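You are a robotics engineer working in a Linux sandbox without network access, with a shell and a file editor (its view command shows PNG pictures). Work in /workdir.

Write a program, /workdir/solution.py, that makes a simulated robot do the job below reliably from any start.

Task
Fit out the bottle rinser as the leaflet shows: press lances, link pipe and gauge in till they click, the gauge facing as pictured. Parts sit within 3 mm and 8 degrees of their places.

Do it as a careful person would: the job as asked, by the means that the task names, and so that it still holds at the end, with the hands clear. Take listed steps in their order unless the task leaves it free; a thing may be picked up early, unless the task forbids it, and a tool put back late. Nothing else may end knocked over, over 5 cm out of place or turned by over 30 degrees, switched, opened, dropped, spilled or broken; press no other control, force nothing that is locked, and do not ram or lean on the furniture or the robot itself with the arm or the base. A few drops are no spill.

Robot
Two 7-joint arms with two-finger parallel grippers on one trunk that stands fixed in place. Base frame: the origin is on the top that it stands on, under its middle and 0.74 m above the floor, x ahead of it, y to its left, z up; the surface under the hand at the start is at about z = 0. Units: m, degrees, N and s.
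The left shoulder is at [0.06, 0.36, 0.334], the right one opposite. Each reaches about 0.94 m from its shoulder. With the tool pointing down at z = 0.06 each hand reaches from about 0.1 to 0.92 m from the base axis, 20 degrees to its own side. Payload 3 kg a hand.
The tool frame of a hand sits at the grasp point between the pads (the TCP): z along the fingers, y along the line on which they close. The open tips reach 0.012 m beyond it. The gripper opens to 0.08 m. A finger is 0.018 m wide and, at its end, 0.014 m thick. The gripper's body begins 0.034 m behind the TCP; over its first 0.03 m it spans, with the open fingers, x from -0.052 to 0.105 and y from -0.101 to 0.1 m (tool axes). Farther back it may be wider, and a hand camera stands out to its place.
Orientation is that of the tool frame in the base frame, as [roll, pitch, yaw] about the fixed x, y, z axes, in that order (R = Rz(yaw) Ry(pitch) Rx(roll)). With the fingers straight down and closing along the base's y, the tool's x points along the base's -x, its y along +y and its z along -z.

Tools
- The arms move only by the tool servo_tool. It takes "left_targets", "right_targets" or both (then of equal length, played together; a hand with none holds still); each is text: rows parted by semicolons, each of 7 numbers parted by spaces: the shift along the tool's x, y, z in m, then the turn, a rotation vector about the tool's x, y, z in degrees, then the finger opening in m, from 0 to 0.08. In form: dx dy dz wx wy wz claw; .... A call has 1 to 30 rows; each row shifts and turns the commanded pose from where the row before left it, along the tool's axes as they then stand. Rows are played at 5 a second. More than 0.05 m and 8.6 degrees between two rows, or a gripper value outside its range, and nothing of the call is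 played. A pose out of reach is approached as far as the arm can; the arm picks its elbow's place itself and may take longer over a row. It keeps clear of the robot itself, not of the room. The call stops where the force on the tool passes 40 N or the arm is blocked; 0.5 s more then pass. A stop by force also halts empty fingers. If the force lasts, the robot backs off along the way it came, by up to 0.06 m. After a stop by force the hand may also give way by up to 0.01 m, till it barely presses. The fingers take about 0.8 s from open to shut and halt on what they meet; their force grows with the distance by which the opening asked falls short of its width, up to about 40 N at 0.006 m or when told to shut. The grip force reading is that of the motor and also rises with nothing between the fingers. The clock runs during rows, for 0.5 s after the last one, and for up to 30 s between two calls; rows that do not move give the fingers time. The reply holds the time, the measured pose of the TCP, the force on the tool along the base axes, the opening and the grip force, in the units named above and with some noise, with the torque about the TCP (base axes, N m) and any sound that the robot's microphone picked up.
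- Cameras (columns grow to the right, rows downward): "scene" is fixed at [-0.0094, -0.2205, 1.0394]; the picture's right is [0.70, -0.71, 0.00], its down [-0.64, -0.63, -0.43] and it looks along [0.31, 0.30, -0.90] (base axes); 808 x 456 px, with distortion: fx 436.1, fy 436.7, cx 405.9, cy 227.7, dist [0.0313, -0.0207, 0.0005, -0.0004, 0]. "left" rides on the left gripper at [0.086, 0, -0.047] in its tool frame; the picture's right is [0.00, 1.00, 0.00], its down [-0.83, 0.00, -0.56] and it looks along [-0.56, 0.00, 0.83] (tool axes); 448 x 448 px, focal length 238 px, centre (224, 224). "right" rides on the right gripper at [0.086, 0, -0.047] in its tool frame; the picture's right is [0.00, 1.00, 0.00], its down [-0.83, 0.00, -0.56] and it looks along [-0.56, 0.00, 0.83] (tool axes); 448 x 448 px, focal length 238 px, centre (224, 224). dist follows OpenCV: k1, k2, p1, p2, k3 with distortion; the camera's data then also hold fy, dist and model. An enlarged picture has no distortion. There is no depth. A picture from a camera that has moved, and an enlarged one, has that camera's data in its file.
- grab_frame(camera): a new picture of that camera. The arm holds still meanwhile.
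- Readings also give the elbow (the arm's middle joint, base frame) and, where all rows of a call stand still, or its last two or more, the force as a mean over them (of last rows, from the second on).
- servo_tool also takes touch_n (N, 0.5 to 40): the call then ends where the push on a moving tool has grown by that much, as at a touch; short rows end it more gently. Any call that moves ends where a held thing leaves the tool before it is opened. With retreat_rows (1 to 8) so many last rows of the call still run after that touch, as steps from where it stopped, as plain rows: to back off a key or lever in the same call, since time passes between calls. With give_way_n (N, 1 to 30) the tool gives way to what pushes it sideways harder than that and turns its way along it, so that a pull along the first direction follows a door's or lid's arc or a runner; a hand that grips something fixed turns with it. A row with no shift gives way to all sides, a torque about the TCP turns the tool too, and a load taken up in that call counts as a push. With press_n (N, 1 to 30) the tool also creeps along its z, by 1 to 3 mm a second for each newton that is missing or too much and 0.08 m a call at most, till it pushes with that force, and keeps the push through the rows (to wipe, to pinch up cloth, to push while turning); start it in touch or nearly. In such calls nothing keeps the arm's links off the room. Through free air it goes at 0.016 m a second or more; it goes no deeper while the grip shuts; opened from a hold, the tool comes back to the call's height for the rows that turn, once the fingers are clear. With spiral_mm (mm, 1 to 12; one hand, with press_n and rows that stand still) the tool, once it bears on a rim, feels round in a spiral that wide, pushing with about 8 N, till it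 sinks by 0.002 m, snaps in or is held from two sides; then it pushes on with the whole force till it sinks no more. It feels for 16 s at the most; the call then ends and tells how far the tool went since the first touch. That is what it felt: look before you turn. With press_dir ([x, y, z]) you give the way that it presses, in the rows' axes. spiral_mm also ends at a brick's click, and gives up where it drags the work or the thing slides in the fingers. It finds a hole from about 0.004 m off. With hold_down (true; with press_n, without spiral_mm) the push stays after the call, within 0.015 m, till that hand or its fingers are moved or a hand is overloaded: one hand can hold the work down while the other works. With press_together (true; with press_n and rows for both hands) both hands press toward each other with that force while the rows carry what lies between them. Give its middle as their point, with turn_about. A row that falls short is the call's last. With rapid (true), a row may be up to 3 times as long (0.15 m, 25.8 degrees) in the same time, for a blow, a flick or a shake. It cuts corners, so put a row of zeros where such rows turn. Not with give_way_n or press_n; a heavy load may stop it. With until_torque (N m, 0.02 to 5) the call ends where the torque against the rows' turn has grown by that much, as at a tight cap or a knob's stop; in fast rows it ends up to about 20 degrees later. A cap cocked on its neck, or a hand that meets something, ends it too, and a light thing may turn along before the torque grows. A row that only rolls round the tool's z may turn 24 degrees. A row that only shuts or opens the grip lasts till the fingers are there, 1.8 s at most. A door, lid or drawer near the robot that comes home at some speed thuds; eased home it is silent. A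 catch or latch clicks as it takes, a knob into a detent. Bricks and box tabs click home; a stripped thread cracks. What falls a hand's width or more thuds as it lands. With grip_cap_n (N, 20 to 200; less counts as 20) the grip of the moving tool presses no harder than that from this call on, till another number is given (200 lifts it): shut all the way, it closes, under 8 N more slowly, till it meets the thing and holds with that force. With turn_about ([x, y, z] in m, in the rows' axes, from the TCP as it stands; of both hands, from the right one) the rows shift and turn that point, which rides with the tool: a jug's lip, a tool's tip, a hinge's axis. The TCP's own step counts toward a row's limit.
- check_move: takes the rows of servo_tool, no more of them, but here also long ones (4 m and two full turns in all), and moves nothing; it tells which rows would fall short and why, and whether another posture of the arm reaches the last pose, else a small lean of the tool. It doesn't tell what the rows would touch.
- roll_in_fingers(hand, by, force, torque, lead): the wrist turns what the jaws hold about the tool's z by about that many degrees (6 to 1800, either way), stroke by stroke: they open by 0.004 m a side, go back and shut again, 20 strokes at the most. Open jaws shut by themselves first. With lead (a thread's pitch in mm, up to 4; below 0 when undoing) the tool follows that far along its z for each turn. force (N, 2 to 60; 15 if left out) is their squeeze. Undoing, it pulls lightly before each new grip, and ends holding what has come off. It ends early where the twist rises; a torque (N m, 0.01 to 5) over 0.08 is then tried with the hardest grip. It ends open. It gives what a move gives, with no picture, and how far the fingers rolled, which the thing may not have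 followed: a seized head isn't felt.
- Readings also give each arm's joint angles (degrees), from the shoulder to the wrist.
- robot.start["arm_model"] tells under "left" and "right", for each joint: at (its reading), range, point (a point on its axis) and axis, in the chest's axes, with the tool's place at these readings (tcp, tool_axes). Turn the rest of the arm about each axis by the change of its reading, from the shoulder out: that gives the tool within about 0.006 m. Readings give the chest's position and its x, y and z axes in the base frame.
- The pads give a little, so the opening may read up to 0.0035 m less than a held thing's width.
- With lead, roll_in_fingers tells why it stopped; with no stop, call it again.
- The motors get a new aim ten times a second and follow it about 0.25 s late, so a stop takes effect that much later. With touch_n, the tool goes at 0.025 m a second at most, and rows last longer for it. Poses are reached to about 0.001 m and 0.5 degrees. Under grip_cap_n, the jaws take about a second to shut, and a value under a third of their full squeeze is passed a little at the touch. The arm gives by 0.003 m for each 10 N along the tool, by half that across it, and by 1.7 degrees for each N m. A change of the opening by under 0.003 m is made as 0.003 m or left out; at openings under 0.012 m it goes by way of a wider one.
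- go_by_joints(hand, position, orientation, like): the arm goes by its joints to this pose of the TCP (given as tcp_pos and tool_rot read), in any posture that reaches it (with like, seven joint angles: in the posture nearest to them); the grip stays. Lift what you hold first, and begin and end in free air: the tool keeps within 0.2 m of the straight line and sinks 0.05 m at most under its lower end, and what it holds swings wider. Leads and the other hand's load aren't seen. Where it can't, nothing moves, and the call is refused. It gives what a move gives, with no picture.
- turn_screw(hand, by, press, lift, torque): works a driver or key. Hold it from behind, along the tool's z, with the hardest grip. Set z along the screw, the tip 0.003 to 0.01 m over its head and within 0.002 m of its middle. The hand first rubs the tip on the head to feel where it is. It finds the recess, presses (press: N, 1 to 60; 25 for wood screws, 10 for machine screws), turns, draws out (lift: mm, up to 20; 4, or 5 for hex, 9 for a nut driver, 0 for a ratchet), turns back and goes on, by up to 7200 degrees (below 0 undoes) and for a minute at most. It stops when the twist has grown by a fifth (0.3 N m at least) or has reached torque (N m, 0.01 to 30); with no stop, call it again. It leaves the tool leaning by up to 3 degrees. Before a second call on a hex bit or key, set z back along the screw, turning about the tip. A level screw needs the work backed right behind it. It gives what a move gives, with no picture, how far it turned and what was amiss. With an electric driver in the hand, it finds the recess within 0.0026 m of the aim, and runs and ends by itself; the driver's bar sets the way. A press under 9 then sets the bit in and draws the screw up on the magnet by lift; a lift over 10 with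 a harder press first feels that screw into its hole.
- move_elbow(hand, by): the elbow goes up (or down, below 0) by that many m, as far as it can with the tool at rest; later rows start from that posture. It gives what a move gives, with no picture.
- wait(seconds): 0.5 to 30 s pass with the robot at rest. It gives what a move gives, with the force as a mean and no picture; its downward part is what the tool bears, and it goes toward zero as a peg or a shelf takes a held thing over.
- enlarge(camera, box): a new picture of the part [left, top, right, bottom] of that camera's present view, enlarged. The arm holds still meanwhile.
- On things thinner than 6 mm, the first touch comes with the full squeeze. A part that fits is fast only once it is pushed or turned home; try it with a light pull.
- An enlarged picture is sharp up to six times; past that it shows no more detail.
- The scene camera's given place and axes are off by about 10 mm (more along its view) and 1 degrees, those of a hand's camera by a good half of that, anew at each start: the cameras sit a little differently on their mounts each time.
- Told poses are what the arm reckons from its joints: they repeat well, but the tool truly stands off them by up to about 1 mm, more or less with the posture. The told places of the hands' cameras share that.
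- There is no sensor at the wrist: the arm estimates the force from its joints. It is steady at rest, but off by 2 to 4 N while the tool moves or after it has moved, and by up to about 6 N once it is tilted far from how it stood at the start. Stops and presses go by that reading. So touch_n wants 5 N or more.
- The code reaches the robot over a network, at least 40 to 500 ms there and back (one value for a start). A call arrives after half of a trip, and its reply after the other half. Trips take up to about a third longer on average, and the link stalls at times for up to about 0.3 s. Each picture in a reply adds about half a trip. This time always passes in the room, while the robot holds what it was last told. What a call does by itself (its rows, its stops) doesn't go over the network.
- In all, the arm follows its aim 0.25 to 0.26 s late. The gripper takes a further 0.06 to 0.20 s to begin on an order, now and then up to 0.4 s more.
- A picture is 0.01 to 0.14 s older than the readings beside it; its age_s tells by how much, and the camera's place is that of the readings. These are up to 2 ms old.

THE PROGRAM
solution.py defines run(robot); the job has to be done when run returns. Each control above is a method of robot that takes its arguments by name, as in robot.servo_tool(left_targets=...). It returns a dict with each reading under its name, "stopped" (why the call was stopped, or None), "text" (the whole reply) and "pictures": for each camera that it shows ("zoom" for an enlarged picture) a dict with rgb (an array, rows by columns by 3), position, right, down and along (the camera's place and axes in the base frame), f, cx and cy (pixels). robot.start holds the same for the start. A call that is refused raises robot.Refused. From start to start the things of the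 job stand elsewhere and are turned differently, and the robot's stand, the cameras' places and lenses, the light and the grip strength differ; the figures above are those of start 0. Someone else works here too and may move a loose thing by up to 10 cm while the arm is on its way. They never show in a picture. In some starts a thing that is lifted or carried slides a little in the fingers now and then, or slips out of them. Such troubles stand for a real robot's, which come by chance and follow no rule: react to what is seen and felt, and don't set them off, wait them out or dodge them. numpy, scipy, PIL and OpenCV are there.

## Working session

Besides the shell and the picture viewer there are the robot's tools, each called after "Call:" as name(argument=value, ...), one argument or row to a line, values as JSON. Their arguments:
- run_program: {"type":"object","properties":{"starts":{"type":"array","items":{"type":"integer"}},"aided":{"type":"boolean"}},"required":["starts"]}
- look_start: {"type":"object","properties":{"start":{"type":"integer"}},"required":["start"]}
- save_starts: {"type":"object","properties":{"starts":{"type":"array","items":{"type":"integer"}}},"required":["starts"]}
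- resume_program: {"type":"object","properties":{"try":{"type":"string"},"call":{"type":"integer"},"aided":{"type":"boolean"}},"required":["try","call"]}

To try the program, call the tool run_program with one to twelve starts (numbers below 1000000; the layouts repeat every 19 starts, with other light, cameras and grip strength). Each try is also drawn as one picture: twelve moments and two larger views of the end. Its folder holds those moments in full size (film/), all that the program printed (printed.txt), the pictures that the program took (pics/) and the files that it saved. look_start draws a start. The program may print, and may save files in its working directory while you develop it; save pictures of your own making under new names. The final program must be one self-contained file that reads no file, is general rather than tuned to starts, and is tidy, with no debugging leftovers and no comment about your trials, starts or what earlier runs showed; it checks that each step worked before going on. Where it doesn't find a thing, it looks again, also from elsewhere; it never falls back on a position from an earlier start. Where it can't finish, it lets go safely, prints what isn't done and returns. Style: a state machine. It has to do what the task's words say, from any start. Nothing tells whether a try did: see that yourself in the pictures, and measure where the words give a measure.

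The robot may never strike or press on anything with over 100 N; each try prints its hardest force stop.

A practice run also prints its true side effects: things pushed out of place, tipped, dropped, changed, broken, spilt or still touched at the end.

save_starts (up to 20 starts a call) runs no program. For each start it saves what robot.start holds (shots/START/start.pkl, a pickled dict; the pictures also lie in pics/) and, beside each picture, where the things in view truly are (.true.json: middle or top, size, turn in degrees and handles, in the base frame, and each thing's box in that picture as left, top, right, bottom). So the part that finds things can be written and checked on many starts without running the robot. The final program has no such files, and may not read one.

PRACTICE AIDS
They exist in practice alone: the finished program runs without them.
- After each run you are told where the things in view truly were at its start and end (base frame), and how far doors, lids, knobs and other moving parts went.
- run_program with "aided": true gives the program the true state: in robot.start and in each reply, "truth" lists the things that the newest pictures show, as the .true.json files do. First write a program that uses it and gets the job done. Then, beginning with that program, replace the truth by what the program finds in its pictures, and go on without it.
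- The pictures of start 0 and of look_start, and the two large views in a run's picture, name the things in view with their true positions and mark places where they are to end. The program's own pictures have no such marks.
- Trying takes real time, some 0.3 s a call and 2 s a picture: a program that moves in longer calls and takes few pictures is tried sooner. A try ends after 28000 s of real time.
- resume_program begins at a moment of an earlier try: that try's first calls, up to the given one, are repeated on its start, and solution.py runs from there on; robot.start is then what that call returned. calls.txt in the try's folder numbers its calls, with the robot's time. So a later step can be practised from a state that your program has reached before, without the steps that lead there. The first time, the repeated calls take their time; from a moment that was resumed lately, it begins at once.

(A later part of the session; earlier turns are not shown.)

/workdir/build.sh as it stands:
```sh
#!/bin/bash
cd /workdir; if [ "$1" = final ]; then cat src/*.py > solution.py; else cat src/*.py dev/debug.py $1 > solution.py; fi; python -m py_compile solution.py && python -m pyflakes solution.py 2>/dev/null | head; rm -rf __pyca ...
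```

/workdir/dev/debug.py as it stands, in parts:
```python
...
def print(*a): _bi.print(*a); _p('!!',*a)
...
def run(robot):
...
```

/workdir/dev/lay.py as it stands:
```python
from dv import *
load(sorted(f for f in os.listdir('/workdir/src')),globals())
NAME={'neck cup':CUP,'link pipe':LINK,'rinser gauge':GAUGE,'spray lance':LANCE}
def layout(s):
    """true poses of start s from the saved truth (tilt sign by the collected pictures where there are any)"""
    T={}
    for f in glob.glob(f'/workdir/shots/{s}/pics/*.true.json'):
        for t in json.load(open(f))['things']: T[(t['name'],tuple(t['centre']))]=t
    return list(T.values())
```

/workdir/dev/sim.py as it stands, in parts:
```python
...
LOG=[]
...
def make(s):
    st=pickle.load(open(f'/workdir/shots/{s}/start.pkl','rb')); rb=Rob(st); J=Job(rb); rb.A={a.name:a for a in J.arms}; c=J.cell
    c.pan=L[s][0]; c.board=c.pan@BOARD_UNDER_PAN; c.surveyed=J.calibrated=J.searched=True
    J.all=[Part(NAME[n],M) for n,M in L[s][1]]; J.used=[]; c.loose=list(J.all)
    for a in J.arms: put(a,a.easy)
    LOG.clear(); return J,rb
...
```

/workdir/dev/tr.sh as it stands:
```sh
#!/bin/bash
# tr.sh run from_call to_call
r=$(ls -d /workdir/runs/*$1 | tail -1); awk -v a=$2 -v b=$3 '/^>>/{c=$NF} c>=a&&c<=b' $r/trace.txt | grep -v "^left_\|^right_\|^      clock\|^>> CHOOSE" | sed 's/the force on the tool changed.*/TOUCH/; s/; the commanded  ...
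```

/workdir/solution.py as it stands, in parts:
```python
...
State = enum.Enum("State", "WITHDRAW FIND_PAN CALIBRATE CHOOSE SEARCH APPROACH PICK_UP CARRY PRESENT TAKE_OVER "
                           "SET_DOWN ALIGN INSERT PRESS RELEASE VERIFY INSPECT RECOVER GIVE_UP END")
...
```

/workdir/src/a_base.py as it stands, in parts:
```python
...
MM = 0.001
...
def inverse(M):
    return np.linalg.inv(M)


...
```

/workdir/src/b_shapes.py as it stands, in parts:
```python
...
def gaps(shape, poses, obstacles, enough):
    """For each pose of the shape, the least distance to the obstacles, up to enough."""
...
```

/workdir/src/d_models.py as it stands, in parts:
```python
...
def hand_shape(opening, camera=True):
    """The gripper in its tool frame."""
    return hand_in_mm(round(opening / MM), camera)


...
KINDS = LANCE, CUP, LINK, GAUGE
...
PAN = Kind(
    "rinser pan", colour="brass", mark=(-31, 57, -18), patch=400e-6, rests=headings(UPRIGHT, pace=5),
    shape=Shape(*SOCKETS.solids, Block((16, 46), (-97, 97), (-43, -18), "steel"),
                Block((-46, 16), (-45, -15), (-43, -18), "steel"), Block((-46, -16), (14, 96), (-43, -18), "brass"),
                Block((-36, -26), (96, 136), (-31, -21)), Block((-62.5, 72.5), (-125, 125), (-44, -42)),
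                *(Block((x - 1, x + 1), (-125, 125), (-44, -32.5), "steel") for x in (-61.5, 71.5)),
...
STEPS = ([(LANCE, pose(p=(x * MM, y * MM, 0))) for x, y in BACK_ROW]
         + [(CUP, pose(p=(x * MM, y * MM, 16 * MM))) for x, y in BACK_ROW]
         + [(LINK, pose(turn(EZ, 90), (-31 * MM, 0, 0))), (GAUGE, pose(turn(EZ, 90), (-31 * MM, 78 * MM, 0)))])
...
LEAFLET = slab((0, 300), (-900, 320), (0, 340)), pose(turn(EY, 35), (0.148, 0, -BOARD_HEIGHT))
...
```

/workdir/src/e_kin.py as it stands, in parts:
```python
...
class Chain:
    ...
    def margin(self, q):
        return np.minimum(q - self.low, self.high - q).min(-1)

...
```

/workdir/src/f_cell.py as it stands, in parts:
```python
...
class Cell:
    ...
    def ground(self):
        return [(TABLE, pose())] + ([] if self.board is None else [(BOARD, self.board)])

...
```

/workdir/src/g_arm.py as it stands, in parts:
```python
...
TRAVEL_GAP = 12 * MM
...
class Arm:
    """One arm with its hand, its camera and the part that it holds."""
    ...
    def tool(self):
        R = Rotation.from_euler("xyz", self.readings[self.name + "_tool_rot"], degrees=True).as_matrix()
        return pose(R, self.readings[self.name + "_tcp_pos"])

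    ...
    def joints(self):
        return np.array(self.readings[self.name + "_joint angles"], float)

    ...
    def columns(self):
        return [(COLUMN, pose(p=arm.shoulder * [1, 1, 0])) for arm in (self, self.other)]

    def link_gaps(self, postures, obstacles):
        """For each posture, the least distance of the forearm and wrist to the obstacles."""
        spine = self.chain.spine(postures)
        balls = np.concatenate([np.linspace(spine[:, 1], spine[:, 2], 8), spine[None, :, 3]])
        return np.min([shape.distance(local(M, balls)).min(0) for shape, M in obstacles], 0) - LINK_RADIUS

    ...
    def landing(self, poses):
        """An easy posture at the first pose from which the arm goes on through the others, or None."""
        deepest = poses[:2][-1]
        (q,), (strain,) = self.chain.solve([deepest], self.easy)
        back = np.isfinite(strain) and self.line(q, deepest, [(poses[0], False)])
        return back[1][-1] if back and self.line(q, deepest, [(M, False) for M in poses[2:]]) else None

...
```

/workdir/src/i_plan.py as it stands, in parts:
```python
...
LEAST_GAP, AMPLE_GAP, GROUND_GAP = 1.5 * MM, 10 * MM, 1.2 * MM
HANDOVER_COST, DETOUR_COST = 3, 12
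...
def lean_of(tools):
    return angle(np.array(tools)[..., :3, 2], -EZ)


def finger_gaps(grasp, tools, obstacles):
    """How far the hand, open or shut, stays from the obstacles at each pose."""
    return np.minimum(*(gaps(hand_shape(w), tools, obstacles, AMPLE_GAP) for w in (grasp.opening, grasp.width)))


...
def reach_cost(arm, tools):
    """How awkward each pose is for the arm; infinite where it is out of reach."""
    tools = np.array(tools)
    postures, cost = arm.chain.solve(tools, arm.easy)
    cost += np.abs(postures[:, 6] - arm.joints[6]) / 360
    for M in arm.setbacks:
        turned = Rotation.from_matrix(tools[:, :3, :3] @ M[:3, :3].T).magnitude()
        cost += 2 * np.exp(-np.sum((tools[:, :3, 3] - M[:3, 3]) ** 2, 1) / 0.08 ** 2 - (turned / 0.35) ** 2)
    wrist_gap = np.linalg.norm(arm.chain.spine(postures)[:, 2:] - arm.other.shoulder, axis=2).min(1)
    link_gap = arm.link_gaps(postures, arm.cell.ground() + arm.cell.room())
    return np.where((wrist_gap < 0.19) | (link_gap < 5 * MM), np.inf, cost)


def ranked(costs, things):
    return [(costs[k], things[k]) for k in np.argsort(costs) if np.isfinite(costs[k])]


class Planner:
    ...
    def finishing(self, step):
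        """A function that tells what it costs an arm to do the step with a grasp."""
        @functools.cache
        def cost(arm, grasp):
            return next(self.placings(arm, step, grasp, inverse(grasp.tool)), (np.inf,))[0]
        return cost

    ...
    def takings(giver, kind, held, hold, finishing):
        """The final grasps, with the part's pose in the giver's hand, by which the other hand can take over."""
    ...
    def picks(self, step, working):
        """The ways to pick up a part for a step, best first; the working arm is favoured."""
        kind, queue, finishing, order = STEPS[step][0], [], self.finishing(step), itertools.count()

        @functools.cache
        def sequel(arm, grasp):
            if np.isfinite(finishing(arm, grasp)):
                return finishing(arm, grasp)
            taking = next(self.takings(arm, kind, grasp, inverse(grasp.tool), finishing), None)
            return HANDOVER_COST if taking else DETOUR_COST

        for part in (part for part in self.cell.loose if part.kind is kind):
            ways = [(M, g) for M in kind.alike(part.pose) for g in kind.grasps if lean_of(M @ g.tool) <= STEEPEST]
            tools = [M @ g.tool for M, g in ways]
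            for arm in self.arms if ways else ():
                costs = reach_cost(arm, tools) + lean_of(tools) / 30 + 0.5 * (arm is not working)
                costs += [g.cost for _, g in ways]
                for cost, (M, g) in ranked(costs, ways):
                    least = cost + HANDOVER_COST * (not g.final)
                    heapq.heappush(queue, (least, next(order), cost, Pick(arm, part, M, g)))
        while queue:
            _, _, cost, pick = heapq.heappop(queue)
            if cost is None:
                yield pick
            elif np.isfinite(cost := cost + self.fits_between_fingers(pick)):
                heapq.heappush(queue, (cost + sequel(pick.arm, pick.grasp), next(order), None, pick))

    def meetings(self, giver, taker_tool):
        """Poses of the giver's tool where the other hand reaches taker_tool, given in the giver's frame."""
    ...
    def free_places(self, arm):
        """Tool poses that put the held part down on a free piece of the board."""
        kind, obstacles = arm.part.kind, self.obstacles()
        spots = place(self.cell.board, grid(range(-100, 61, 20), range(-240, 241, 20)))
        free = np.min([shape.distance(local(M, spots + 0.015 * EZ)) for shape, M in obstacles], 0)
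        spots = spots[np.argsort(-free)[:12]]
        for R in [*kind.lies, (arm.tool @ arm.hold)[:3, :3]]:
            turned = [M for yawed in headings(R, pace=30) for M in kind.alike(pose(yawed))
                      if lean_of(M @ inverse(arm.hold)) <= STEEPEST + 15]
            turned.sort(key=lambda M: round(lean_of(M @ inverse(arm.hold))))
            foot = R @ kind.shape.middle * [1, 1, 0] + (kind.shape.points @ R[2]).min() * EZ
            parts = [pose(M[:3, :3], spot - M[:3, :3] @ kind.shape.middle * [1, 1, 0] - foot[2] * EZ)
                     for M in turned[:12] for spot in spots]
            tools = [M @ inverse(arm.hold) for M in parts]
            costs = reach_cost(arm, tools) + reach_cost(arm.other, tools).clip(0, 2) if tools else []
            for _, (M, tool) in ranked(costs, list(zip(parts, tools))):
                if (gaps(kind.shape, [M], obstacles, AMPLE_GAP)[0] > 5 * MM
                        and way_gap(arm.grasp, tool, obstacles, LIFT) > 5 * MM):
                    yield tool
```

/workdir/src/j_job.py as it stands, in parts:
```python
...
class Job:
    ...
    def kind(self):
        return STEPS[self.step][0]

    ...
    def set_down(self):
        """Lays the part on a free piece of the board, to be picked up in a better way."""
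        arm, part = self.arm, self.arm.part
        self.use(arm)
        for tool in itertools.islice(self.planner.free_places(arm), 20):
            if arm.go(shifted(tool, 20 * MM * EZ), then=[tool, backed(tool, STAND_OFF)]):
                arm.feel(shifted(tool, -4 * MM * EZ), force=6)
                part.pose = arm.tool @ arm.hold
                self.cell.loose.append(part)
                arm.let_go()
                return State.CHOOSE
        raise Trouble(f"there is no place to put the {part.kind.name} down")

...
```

```bash
cd /workdir/dev; export OMP_NUM_THREADS=1; cat > s3.py <<'E'
from sim import *
import lay
s,step=int(sys.argv[1]),int(sys.argv[2]); J,rb=make(s); c=J.cell
c.done=set(range(step)); J.used=[p for p in J.all if p.kind not in [k for k,_ in STEPS[step:]]]; c.loose=[p for p in J.all if not any(p is u for u in J.used)]
NM={id(v):k for k,v in vars(lay).items() if isinstance(v,Shape)}; NM[id(LEAFLET[0])]='LEAF'; NM.update({id(k.shape):k.name for k in KINDS+(PAN,)})
kc=Arm.keeps_clear; N=[0]
def k2(self,tools,postures,obs):
    r=kc(self,tools,postures,obs)
    if not r:
        w=[]
        for o in obs:
            g=self.link_gaps(postures,[o])
            if g.min()<0: w.append('link-%s %d@%d'%(NM.get(id(o[0]),'arm'),g.min()*1000,g.argmin()*100/len(g)))
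        for nm,(sh,M) in zip('hp',[(hand_shape(self.width),np.eye(4))]+([(self.part.kind.shape,self.hold)] if self.part else [])):
            for o in obs+self.columns():
                g=gaps(sh,np.array(tools)@M,[o],TRAVEL_GAP)
                if g.min()<TRAVEL_GAP-MM: w.append('%s-%s %d(%d,%d)@%d'%(nm,NM.get(id(o[0]),'arm'),g.min()*1000,g[0]*1000,g[-1]*1000,g.argmin()*100/len(g)))
        why.append(' '.join(w))
    return r
Arm.keeps_clear=k2; rt=Arm.route; why=[]
def r2(self,goal,then=(),detours=8):
    why.clear(); r=rt(self,goal,then,min(detours,30))
    if r is None:
        l=self.landing([goal,*then])
        builtins.print('no route',LOG[-1:],self.name,self.tool[:3,3].round(2),self.joints.round(),'->',goal[:3,3].round(3),'lean %d'%lean_of(goal),'landing',l if l is None else l.round(),len(why),why[:2]+why[-2:]); N[0]+=1
        if N[0]>3: builtins.print(LOG); sys.exit()
    return r
Arm.route=r2
J.run(State.CHOOSE); builtins.print(LOG)
E
for a in "0 7" "7 7" "10 7" "2 6"; do echo == $a; python s3.py $a 2>&1 | cut -c1-520; done
```

```text
== 0 7
no route ['meet[0.4, 0.12, 0.2]'] left [0.4  0.14 0.2 ] [ 31. -12.  -9. 158.  74.  41. -39.] -> [0.295 0.077 0.132] lean 15 landing None 1 ['p-rinser pan 9(12,9)@98 p-lance 2(12,12)@67 p-neck cup -6(12,12)@65', 'p-rinser pan 9(12,9)@98 p-lance 2(12,12)@67 p-neck cup -6(12,12)@65']
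no route ['nomeet'] left [ 0.21 -0.22  0.12] [ 77.  26.  -1. 115.  -6.  40. -69.] -> [ 0.259 -0.239  0.046] lean 40 landing [  41.   48.   25.   99.   27.   50. -125.] 18 ['h-TABLE 5(12,5)@86 h-BOARD -4(12,-4)@86', 'h-TABLE 5(12,5)@94 h-BOARD -4(12,-4)@94', 'h-TABLE 5(12,5)@98 h-BOARD -4(12,-4)@98 h-COLUMN 2(11,12)@57', 'link-arm -6@28 h-TABLE 5(12,5)@99 h-BOARD -4(12,-4)@99 h-COLUMN 9(11,12)@0']
no route ['nomeet'] left [ 0.21 -0.22  0.12] [ 77.  26.  -1. 115.  -6.  40. -69.] -> [ 0.257 -0.228  0.046] lean 40 landing [  47.   54.   22.   84.   12.   72. -138.] 18 ['h-TABLE 5(12,5)@89 h-BOARD -4(12,-4)@89', 'h-TABLE 5(12,5)@95 h-BOARD -4(12,-4)@95', 'h-TABLE 5(12,5)@98 h-BOARD -4(12,-4)@98 h-COLUMN 9(11,12)@1', 'link-arm -9@72 h-TABLE 5(12,5)@99 h-BOARD -4(12,-4)@99 h-arm -14(12,12)@24 h-COLUMN 9(11,12)@0']
no route ['nomeet'] left [ 0.21 -0.22  0.12] [ 77.  26.  -1. 115.  -6.  40. -69.] -> [0.259 0.241 0.046] lean 40 landing [  25.   11.   -5.  161.   31.   47. -175.] 18 ['h-TABLE 5(12,5)@94 h-BOARD -4(12,-4)@94 h-lance 5(12,12)@40 h-lance -6(12,12)@54 h-neck cup -6(12,12)@40 h-neck cup -16(12,12)@54 h-link pipe 1(12,12)@68 h-HOLDER 9(12,12)@80 p-HOLDER 9(12,12)@85', 'h-TABLE 5(12,5)@97 h-BOARD -4(12,-4)@97 h-lance 8(12,12)@38 h-lance -6(12,12)@52 h-neck cup 1(12,12)@41 h-neck cup -12(12,12)@55', 'h-TABLE 5(12,5)@98 
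['7r(w48 l0)', 'meet[0.4, 0.12, 0.2]', 'nomeet', 'SETDOWN', '7l(w48 l4)', 'nomeet']
== 7 7
no route ['meet[0.4, 0.0, 0.2]'] left [0.4  0.04 0.24] [ -67.   56.   88.  154.  -54.   15. -160.] -> [0.33  0.349 0.62 ] lean 0 landing [ -0. -43.   1. 113.   1. 109.   1.] 35 ['h-LEAF -35(12,12)@32 h-arm 2(5,12)@11', 'h-LEAF -19(12,12)@50 h-arm -12(5,12)@23', 'h-LEAF -41(12,12)@23 h-SIDE_WALL -11(12,12)@48 h-arm 5(5,12)@1', 'h-LEAF -58(12,12)@35 h-BACK_WALL 9(12,12)@48 h-lance 10(12,12)@17 h-neck cup 10(12,12)@20 h-neck cup 0(12,12)@23 h-arm 2(5,12)@10 h-gauge -6(12,12)@15']
no route ['!!take_over: the left arm has no clear way up'] left [0.4  0.04 0.24] [ -67.   56.   88.  154.  -54.   15. -160.] -> [0.33  0.349 0.62 ] lean 0 landing [ -0. -43.   1. 113.   1. 109.   1.] 35 ['h-LEAF -35(12,12)@32 h-arm 2(5,12)@11', 'h-LEAF -19(12,12)@50 h-arm -12(5,12)@23', 'link-LEAF -8@34 h-BOARD 5(12,12)@26 h-LEAF -34(12,12)@21 h-arm 5(5,12)@1', 'link-SIDE_WALL -34@46 h-LEAF -48(12,12)@17 h-SIDE_WALL -62(12,12)@45 h-arm 4(5,12)@4']
no route ['!!recover: the left arm has no clear way up'] left [0.4  0.04 0.24] [ -67.   56.   88.  154.  -54.   15. -160.] -> [0.33  0.349 0.62 ] lean 0 landing [ -0. -43.   1. 113.   1. 109.   1.] 35 ['h-LEAF -35(12,12)@32 h-arm 2(5,12)@11', 'h-LEAF -19(12,12)@50 h-arm -12(5,12)@23', 'h-LEAF 8(12,12)@17 h-neck cup 8(12,12)@12 h-arm 5(5,12)@1', 'h-LEAF -52(12,12)@21 h-BACK_WALL -2(12,12)@37 h-arm 5(5,12)@1 h-gauge 7(12,12)@7']
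no route ['!!recover: the left arm has no clear way up'] left [0.4  0.04 0.24] [ -67.   56.   88.  154.  -54.   15. -160.] -> [0.33  0.349 0.62 ] lean 0 landing [ -0. -43.   1. 113.   1. 109.   1.] 35 ['h-LEAF -35(12,12)@32 h-arm 2(5,12)@11', 'h-LEAF -19(12,12)@50 h-arm -12(5,12)@23', 'link-BACK_WALL -5@39 h-LEAF -50(12,12)@23 h-BACK_WALL 3(12,12)@40 h-arm 5(5,12)@1', 'h-LEAF -29(12,12)@25 h-BACK_WALL -8(12,12)@45 h-arm -1(5,12)@7 h-gauge 10(12,12)@9']
['7r(w48 l19)', 'nomeet', 'SETDOWN', '7l(w48 l0)', 'meet[0.4, 0.0, 0.2]', '!!take_over: the left arm has no clear way up', '!!recover: the left arm has no clear way up', '!!recover: the left arm has no clear way up']
== 10 7
no route ['meet[0.4, -0.12, 0.2]'] left [ 0.4  -0.1   0.21] [ 26.   9.  28. 134.  56.  19.  -9.] -> [0.345 0.077 0.132] lean 15 landing None 0 []
['7r(w48 l20)', 'approach:18s', 'meet[0.4, -0.12, 0.2]', 'nomeet', 'SETDOWN', '7l(w22 l33)']
== 2 6
['6r(w17 l5)', 'approach:10s', 'nomeet', 'SETDOWN', '!!approach: no hand gets at the link pipe', '!!approach: no hand gets at the link pipe', '!!approach: no hand gets at the link pipe', '!!approach: no hand gets at the link pipe', '!!approach: no hand gets at the link pipe', '!!approach: no hand gets at the link pipe', '!!approach: no hand gets at the link pipe', '!!approach: no hand gets at the link pipe', '!!approach: no hand gets at the link pipe', '!!approach: no hand gets at the link pipe', '!!approach: no ha
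```

```bash
cd /workdir && cat > /tmp/ed.py <<'E'
def sub(f,a,b):
    f='/workdir/src/'+f; s=open(f).read(); assert s.count(a)==1,(f,a,s.count(a)); open(f,'w').write(s.replace(a,b))
E
PYTHONPATH=/tmp python - <<'E'
from ed import sub
sub('i_plan.py','''    return np.where((wrist_gap < 0.19) | (link_gap < 5 * MM), np.inf, cost)
''','''    easy = (arm.chain.margin(postures) > 8) & (np.abs(postures[:, 2]) < 75)
    return np.where(easy & (wrist_gap > 0.19) & (link_gap > 5 * MM), cost, np.inf)
''')
sub('i_plan.py','''            taking = next(self.takings(arm, kind, grasp, inverse(grasp.tool), finishing), None)
            return HANDOVER_COST if taking else DETOUR_COST
''','''            for final, M in self.takings(arm, kind, grasp, inverse(grasp.tool), finishing):
                if next(self.meetings(arm, M @ final.tool), None) is not None:
                    return HANDOVER_COST + finishing(arm.other, final)
            return DETOUR_COST
''')
sub('i_plan.py','''                costs += [g.cost for _, g in ways]
                for cost, (M, g) in ranked(costs, ways):
                    least = cost + HANDOVER_COST * (not g.final)
''','''                costs += [g.cost for _, g in ways]
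                handover = HANDOVER_COST + min(finishing(arm.other, g) for g in kind.grasps if g.final)
                for cost, (M, g) in ranked(costs, ways):
                    least = cost + (0 if g.final else min(handover, DETOUR_COST))
''')
sub('i_plan.py','''                if (gaps(kind.shape, [M], obstacles, AMPLE_GAP)[0] > 5 * MM
''','''                if (gaps(kind.shape, [M], obstacles, AMPLE_GAP)[0] > 5 * MM
                        and finger_gaps(arm.grasp, [tool], self.cell.ground())[0] > 0.5 * MM
''')
sub('j_job.py','''                part.pose = arm.tool @ arm.hold
''','''                part.pose = tool @ arm.hold
''')
E
cd dev; export OMP_NUM_THREADS=1; (python sim.py 0 2 4 6 8 10 12 14 16 18 > /tmp/s0.txt 2>&1 &  python sim.py 7 1 3 5 9 11 13 15 17 > /tmp/s1.txt 2>&1; wait); cat /tmp/s0.txt /tmp/s1.txt | cut -c1-260
```

```text
0 0r 1r 2r 3l 4l 5l 6l(w17 l4) meet[0.4, -0.12, 0.2] 7l(w48 l19) approach:14s meet[0.4, 0.12, 0.2] | swings 4 low 2 47s
2 0r 1r 2r 3r 4l 5l 6l(w17 l5) nomeet SETDOWN 6l(w70 l4) meet[0.4, 0.12, 0.2] 7r(w16 l0) meet[0.4, 0.12, 0.2] | swings 5 low 10 46s
4 0r 1r 2r 3r 4r 5l(w50 l15) 6l(w14 l25) 7l(w16 l0) meet[0.33, 0.12, 0.2] | swings 3 low 9 33s
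6 0r 1r 2r 3r 4l 5l 6r(w70 l5) meet[0.4, -0.12, 0.2] 7l(w16 l0) meet[0.4, 0.12, 0.2] | swings 5 low 16 34s
8 0r 1l 2l(w8 l20) 3l 4l 5l 6r(w70 l4) meet[0.33, -0.12, 0.2] 7l(w16 l1) meet[0.33, -0.12, 0.2] | swings 3 low 10 38s
10 0r 1r 2r 3r 4l 5l 6l(w70 l5) meet[0.4, 0.12, 0.2] 7r(w48 l20) approach:18s meet[0.33, -0.12, 0.2] | swings 6 low 5 52s
12 0r 1r 2r 3r 4r 5l 6r(w17 l11) meet[0.4, -0.12, 0.2] 7r(w16 l0) meet[0.4, -0.12, 0.2] | swings 3 low 16 38s
14 0r 1r 2r 3r 4l 5l 6l(w17 l4) meet[0.4, 0.12, 0.2] 7r(w16 l0) meet[0.4, -0.12, 0.2] | swings 1 low 14 37s
16 0r 1r 2r 3r 4r 5l 6l(w70 l5) meet[0.4, 0.12, 0.2] 7r(w48 l20) approach:15s meet[0.4, 0.12, 0.2] | swings 3 low 10 45s
18 0r 1r 2r 3r(w50 l15) 4l 5l 6l(w17 l4) meet[0.4, 0.12, 0.2] 7l(w48 l17) meet[0.33, -0.12, 0.2] | swings 3 low 13 32s
7 0r 1r 2r 3r 4l 5l(w50 l15) 6r(w17 l26) meet[0.33, -0.12, 0.2] 7r(w48 l19) nomeet SETDOWN 7l(w16 l0) meet[0.33, -0.0, 0.2] | swings 10 low 4 44s
1 0r 1r 2r 3r(w50 l15) 4l 5l(w50 l15) 6l(w70 l5) meet[0.33, 0.12, 0.2] 7l(w48 l17) meet[0.4, 0.12, 0.2] | swings 6 low 12 40s
3 0r 1r 2r 3r 4r 5r 6l(w17 l3) meet[0.33, -0.12, 0.2] 7r(w16 l0) meet[0.4, -0.12, 0.2] | swings 5 low 11 40s
5 0r 1r 2r 3r 4l 5l 6l(w70 l4) meet[0.33, 0.12, 0.2] 7r(w16 l0) meet[0.4, -0.12, 0.2] | swings 6 low 18 34s
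9 0r 1l 2l(w8 l20) 3l 4l 5l 6l(w70 l10) meet[0.33, 0.12, 0.2] 7r(w16 l0) meet[0.4, -0.12, 0.2] | swings 4 low 12 36s
11 0r 1r 2r 3r(w50 l15) 4l 5l 6l(w17 l8) meet[0.33, 0.12, 0.2] 7r(w16 l0) meet[0.4, -0.12, 0.2] | swings 7 low 3 38s
13 0r 1r 2r 3r 4l 5l 6l(w70 l5) meet[0.4, 0.12, 0.2] 7r(w48 l20) meet[0.33, 0.12, 0.2] | swings 2 low 17 41s
15 0r 1r 2r 3r 4l 5r(w50 l35) 6l(w70 l4) meet[0.4, 0.12, 0.2] 7r(w16 l1) meet[0.4, -0.12, 0.2] | swings 3 low 10 35s
17 0r 1r 2r 3r 4r 5l 6l(w17 l5) meet[0.4, 0.12, 0.2] 7r(w16 l0) meet[0.4, -0.12, 0.2] | swings 3 low 18 41s
```

```bash
cd /workdir && ./build.sh && python -c "
import ast;ast.parse(open('solution.py').read())"
```

```text
(no output)
```

Call:
run_program(
  starts=[0,3],
  aided=true,
)

```text
start 0: the program ran to its end; ended at 538 s after 306 calls; force stops 0; side effects: none; picture: runs/015_start0/film.png
truly, at the start (base frame, m): neck cup middle [0.3, -0.185, 0.03], turned 23.0 degrees; neck cup middle [0.337, -0.271, 0.03], turned 125.0 degrees; neck cup middle [0.164, -0.087, 0.03], turned -149.0 degrees; spray lance middle [0.376, 0.175, 0.059], turned -90.0 degrees; spray lance middle [0.306, 0.23, 0.059], turned -90.0 degrees; spray lance middle [0.236, 0.175, 0.059], turned -90.0 degrees; link pipe middle [0.156, 0.016, 0.017], turned -96.0 degrees; rinser gauge middle [0.212, 0.109, 0.021], turned 132.0 degrees; rinser leaflet middle [0.571, 0.013, 0.133], turned -92.0 degrees; rinser pan middle [0.331, 0.005, 0.032], turned -90.0 degrees
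truly, at the end (base frame, m): neck cup middle [0.357, 0.0, 0.09], turned 39.0 degrees; neck cup middle [0.357, 0.078, 0.09], turned 158.0 degrees; neck cup middle [0.358, -0.077, 0.09], turned -122.0 degrees; spray lance middle [0.357, -0.078, 0.085], turned -135.0 degrees; spray lance middle [0.357, 0.078, 0.085], turned -108.0 degrees; spray lance middle [0.357, 0.0, 0.085], turned -120.0 degrees; link pipe middle [0.295, 0.0, 0.064], turned -90.0 degrees; rinser gauge middle [0.295, 0.078, 0.074], turned -90.0 degrees
The rinser is fitted out.

start 3: the program ran to its end; ended at 507 s after 314 calls; force stops 0; side effects: none; picture: runs/015_start3/film.png
truly, at the start (base frame, m): neck cup middle [0.386, -0.205, 0.03], turned -58.0 degrees; neck cup middle [0.474, -0.24, 0.03], turned -166.0 degrees; neck cup middle [0.265, 0.046, 0.03], turned -12.0 degrees; spray lance middle [0.426, 0.175, 0.059], turned -90.0 degrees; spray lance middle [0.356, 0.23, 0.059], turned -90.0 degrees; spray lance middle [0.286, 0.175, 0.059], turned -90.0 degrees; link pipe middle [0.291, -0.281, 0.018], turned 0.0 degrees; rinser gauge middle [0.248, 0.145, 0.021], turned -78.0 degrees; rinser leaflet middle [0.625, 0.023, 0.133], turned -91.0 degrees
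truly, at the end (base frame, m): neck cup middle [0.408, 0.079, 0.09], turned -22.0 degrees; neck cup middle [0.408, -0.078, 0.09], turned -135.0 degrees; neck cup middle [0.407, 0.001, 0.09], turned -27.0 degrees; spray lance middle [0.408, -0.078, 0.085], turned -119.0 degrees; spray lance middle [0.407, 0.078, 0.085], turned -108.0 degrees; spray lance middle [0.408, 0.0, 0.085], turned -122.0 degrees; link pipe middle [0.345, 0.0, 0.064], turned -90.0 degrees; rinser gauge middle [0.345, 0.078, 0.074], turned -90.0 degrees
carry: go_by_joints was refused: it found no way there; nothing moved
The rinser is fitted out.
```

```bash
cd /workdir && python dev/sm.py 015; grep -n "route\|check\|cpu" runs/015_start*/trace.txt | cut -c1-200 | head -40
```

```text
015_start0 end clock 538.1 calls 306 cpu 12 | snaps 0:22 1:22 2:22 6:30 7:30 | low insp/la=0.63 insp/ga=0.70
015_start3 end clock 507.4 calls 313 cpu 12 | snaps 0:30 1:30 2:30 6:22 7:22 | low insp/la=0.71
      CARRY6 carry: go_by_joints was refused: it found no way there; nothing moved @248
runs/015_start0/trace.txt:16:   cpu 9
runs/015_start0/trace.txt:38:   cpu 44
runs/015_start0/trace.txt:185:     check 262 left hand would fall short: row 6 (row 6: the arm would meet the robot's body; short by 0.009 m and 0.0 degrees; another posture of the arm reaches the las
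runs/015_start0/trace.txt:187:   cpu 16
runs/015_start0/trace.txt:228:end clock 538.1 calls 306 cpu 121.272512895
runs/015_start3/trace.txt:16:   cpu 9
runs/015_start3/trace.txt:40:   cpu 53
runs/015_start3/trace.txt:160:     check 217 left hand would fall short: row 6, 7 (row 6: the arm is stretched; short by 0.028 m and 3.0 degrees; another posture of the arm reaches the last pose)
runs/015_start3/trace.txt:161:     route left [ 290.4  -299.56   76.91] lean 36 None cpu 0
runs/015_start3/trace.txt:210:     route right [ 330.24 -349.08  620.  ] lean 0 4 cpu 1
runs/015_start3/trace.txt:239:end clock 507.4 calls 313 cpu 122.427427043
```

View /workdir/runs/015_start0/film.png

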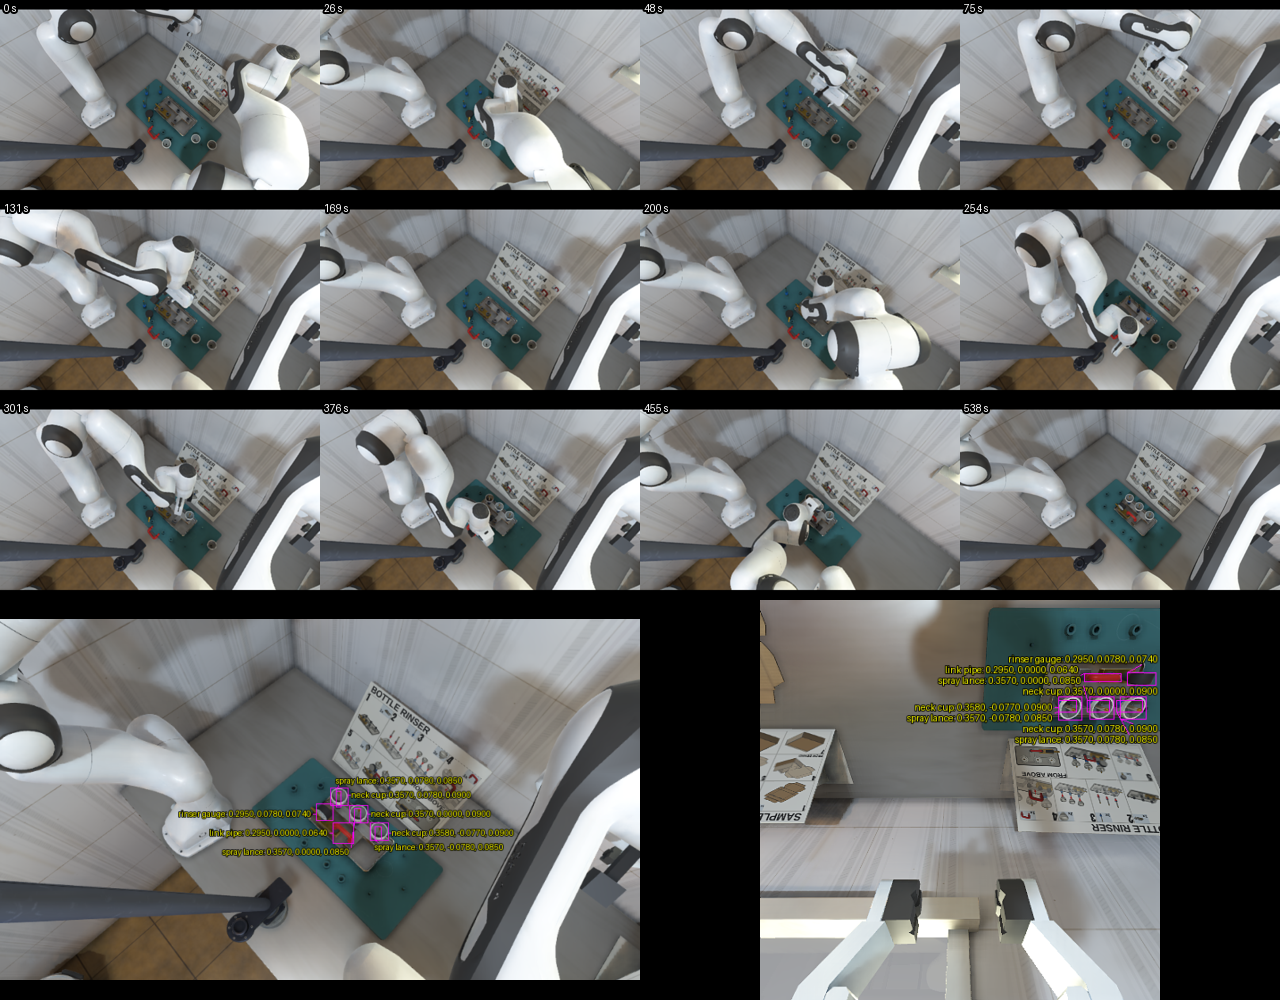

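```bash
cd /workdir && dev/tr.sh 015_start3 205 314 | cut -c1-150
```

```text
>> ALIGN step 5 right call 206
locate_in_hand neck cup v[61] 0.83 moved [ 0.05 -0.03 -0. ] [-0.04 0.03 0.01] err [ 0.6 -0.1 -0.1] tilt 0.1/0
refit sockets v[62] 0.80 moved [ 0.51 0.5 -0.32] [0.01 0.01 0.04] 
>> INSERT step 5 right call 209
call 210 right {'touch_n': 7} tcp [408.1 78.3 107.9] F [ 0.8 0.6 -0.9] w 49.0 row 20: TOUCH
>> RELEASE step 5 right call 210
>> VERIFY step 5 right call 212
refit sockets v[63] 0.85 moved [0.32 0.15 0.02] [-0.07 0.06 -0.02] 
refit neck cup v[63] 0.84 moved [0.45 0.12 0.85] [-0.24 0.08 0. ] err [ 0. -0.6 0.5] tilt 0.3/0
>> APPROACH step 6 right call 213
check 217 left hand would fall short: row 6, 7 (row 6: the arm is stretched; short by 0.028 m and 3.0 degrees; another posture of the arm reaches the 
route left [ 290.4 -299.56 76.91] lean 36 None cpu 0
pick left link pipe 157 w 0.017 at [ 260.52 -271.24 28.49] lean 4
>> PICK_UP step 6 left call 221
refit link pipe v[64] 0.83 moved [ 0.02 0.16 -0.39] [-0.06 -0.04 0.22] err [-0.5 0.3 0.3] tilt 126.3/126
call 224 left {'touch_n': 8} tcp [ 260. -271.3 28.6] F [-0.7 0.3 0.2] w 25.1 
call 227 left {'grip_cap_n': 200} tcp [ 260.5 -270.9 28.4] F [-0.5 0.2 -0.5] w 15.4 
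>> CARRY step 6 left call 228
locate_in_hand link pipe v[65] 0.79 moved [ 0.28 0.11 -0.07] [ 0.01 -0.41 0.01] err [-1.1 0.8 0.8] tilt 126.0/126
>> PRESENT step 6 left call 229
>> TAKE_OVER step 6 left call 236
locate_in_hand link pipe v[66] 0.75 moved [-0.03 0.06 0.09] [ 0.17 -0.02 0.02] err [ 0. 1.5 -0.7] tilt 72.2/72
refit link pipe v[67] 0.79 moved [-0.53 0.75 0.49] [ 0.1 0.27 -0.05] err [-0.5 2.3 -0.3] tilt 72.3/72
call 240 right {'touch_n': 8} tcp [ 360.7 -154.9 207.8] F [ 2. -1.1 -3.6] w 24.4 
call 243 right {'grip_cap_n': 200} tcp [ 360.6 -154.2 207.7] F [ 2.5 -1.5 -3.6] w 12.4 
call 248 left joints tcp [329.6 349.5 619.5] F [ 0.2 -0.1 0.5] w 25.5 
>> CARRY step 6 right call 248
locate_in_hand link pipe v[68] 0.80 moved [-0.29 0.27 -0.35] [-1.17 -0.36 -0.5 ] err [-0.7 1.9 0.2] tilt 71.1/71
!! carry: go_by_joints was refused: it found no way there; nothing moved
>> RECOVER step 6 right call 251
>> CARRY step 6 right call 254
locate_in_hand link pipe v[69] 0.81 moved [-0.08 -0.15 0.2 ] [0.02 0.14 0.39] err [-0.6 1.7 0.1] tilt 71.2/71
call 257 right joints tcp [343.5 -0.3 220.3] F [ 1.4 -0.3 -3.4] w 12.4 
>> ALIGN step 6 right call 258
locate_in_hand link pipe v[70] 0.76 moved [-0.3 0.58 0.77] [-0.77 0.04 -0.83] err [ 0.4 1.1 -2.5] tilt 0.9/1
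refit sockets v[71] 0.72 moved [0.58 0.04 0.32] [ 0.19 -0.01 0.05] 
>> INSERT step 6 right call 261
call 262 right {'touch_n': 7} tcp [344. 0.1 85.2] F [ 1.3 0.6 -0.5] w 12.4 row 10: TOUCH
>> PRESS step 6 right call 262
call 263 right {'press_n': 22, '} tcp [344.4 0.2 84. ] F [ 1.9 -1.1 19.4] w 12.4 snap
>> RELEASE step 6 right call 263
>> VERIFY step 6 right call 265
refit sockets v[72] 0.81 moved [ 0.48 0.54 -0.09] [-0.01 0. 0.06] 
refit link pipe v[72] 0.74 moved [-0.17 0.22 0.1 ] [ 0.2 1.05 -0.17] err [ 0.5 0.8 -1.8] tilt 1.1/0
>> APPROACH step 7 right call 266
pick right gauge 436 w 0.016 at [267.74 148.39 24.17] lean 0
>> PICK_UP step 7 right call 270
refit gauge v[73] 0.90 moved [-0.68 0.78 0.24] [-0.03 0.27 0.2 ] err [-0.1 0.2 0.5] tilt 89.8/90
call 273 right {'touch_n': 8} tcp [267.2 149.8 24.9] F [ 0.8 0.2 -1.1] w 24.4 
call 276 right {'grip_cap_n': 200} tcp [267. 149.5 24.4] F [ 1.3 -1.3 -1.6] w 14.5 
>> CARRY step 7 right call 277
locate_in_hand gauge v[74] 0.88 moved [-0.91 -0.19 0.67] [ 2.5 -0.69 -0.5 ] err [-0.2 0.3 0.5] tilt 89.1/90
>> PRESENT step 7 right call 278
>> TAKE_OVER step 7 right call 285
locate_in_hand gauge v[75] 0.88 moved [ 0.04 0.06 -0.04] [-1.58 0.59 -0.15] err [ 0.9 0.4 -0. ] tilt 56.9/57
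refit gauge v[76] 0.95 moved [ 0.34 -0.6 -0.09] [0.05 0.62 0.6 ] err [ 1.2 -0.1 -0.2] tilt 57.2/57
call 289 left {'touch_n': 8} tcp [353.4 -79.2 226.2] F [ 0.1 -0.1 -0.8] w 31.5 
call 290 left {'grip_cap_n': 200} tcp [353.3 -79.2 226.1] F [ 0.3 -0.2 -0.9] w 21.4 
route right [ 330.24 -349.08 620. ] lean 0 4 cpu 1
call 293 right joints tcp [ 404.2 -291.2 327.3] F [ 0.7 0.7 -2.4] w 24.6 
call 294 right joints tcp [ 329.9 -348.8 620. ] F [ 0.6 0.8 -1.3] w 24.6 
>> CARRY step 7 left call 294
locate_in_hand gauge v[77] 0.86 moved [-0.3 -0.05 0.36] [ 0.17 -0.37 0.25] err [ 0.5 0.6 -0.7] tilt 57.3/57
>> ALIGN step 7 left call 298
locate_in_hand gauge v[78] 0.82 moved [-0.04 0.1 0.19] [-0.01 0.12 -0.3 ] err [ 0.1 -0.4 0.6] tilt 0.3/0
refit sockets v[79] 0.83 moved [0.13 0.31 0.25] [-0.04 -0. -0.01] 
>> INSERT step 7 left call 302
call 303 left {'touch_n': 7} tcp [345.3 78.3 108.1] F [-0.8 -1.2 -0.6] w 21.4 row 8: TOUCH
>> PRESS step 7 left call 303
call 304 left {'press_n': 22, '} tcp [345.6 77.9 106.7] F [-5.4 5.1 21.9] w 21.4 snap
>> RELEASE step 7 left call 304
>> VERIFY step 7 left call 306
refit sockets v[80] 0.81 moved [0.31 0.32 0.18] [ 0.02 -0.06 0.03] 
refit gauge v[80] 0.88 moved [ 0.31 -0.03 0.39] [ 0.02 -0.1 -0.14] err [0.7 0.3 0.4] tilt 0.2/0
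>> INSPECT step None left call 307
refit sockets v[81] 0.78 moved [ 0.53 -0.34 0.02] [-0.02 0.06 0.01] 
refit lance v[81] 0.71 moved [ 0.55 -0.2 0.14] [-0.23 -0.26 0. ] err [-0. -0.4 0.4] tilt 0.3/0
refit lance v[81] 0.76 moved [ 0.5 -0.01 0.2 ] [-0.07 -0.43 0. ] err [-0.1 -0.3 0.5] tilt 0.4/0
refit lance v[81] 0.79 moved [0.38 0.07 0.21] [ 0.16 -0.54 0. ] err [ 0.8 -0.4 0.5] tilt 0.5/0
refit neck cup v[81] 0.87 moved [0.14 0.13 0.62] [-0.04 0.17 0. ] err [-0.3 -0.2 0.4] tilt 0.2/0
refit neck cup v[81] 0.85 moved [-0.07 0.45 0.47] [-0.17 0.15 0. ] err [ 0.6 -0.8 0.2] tilt 0.3/0
refit neck cup v[81] 0.86 moved [0.41 0.16 0.51] [-0.36 0.14 0. ] err [ 0.2 -1.1 0.3] tilt 0.4/0
refit link pipe v[81] 0.87 moved [ 0.33 -0.01 -0.26] [-0.31 0.61 -0.79] err [ 1. -0.2 -2. ] tilt 0.7/0
refit gauge v[81] 0.73 moved [ 0.22 -0.1 0.07] [-0.17 -0.13 -0.5 ] err [ 0.9 -0.3 -0. ] tilt 0.2/0
call 313 left joints tcp [330.3 349.3 619.9] F [-0.5 0.7 -0.3] w 31.5 
!! The rinser is fitted out.
end calls 313 cpu 122.427427043
```

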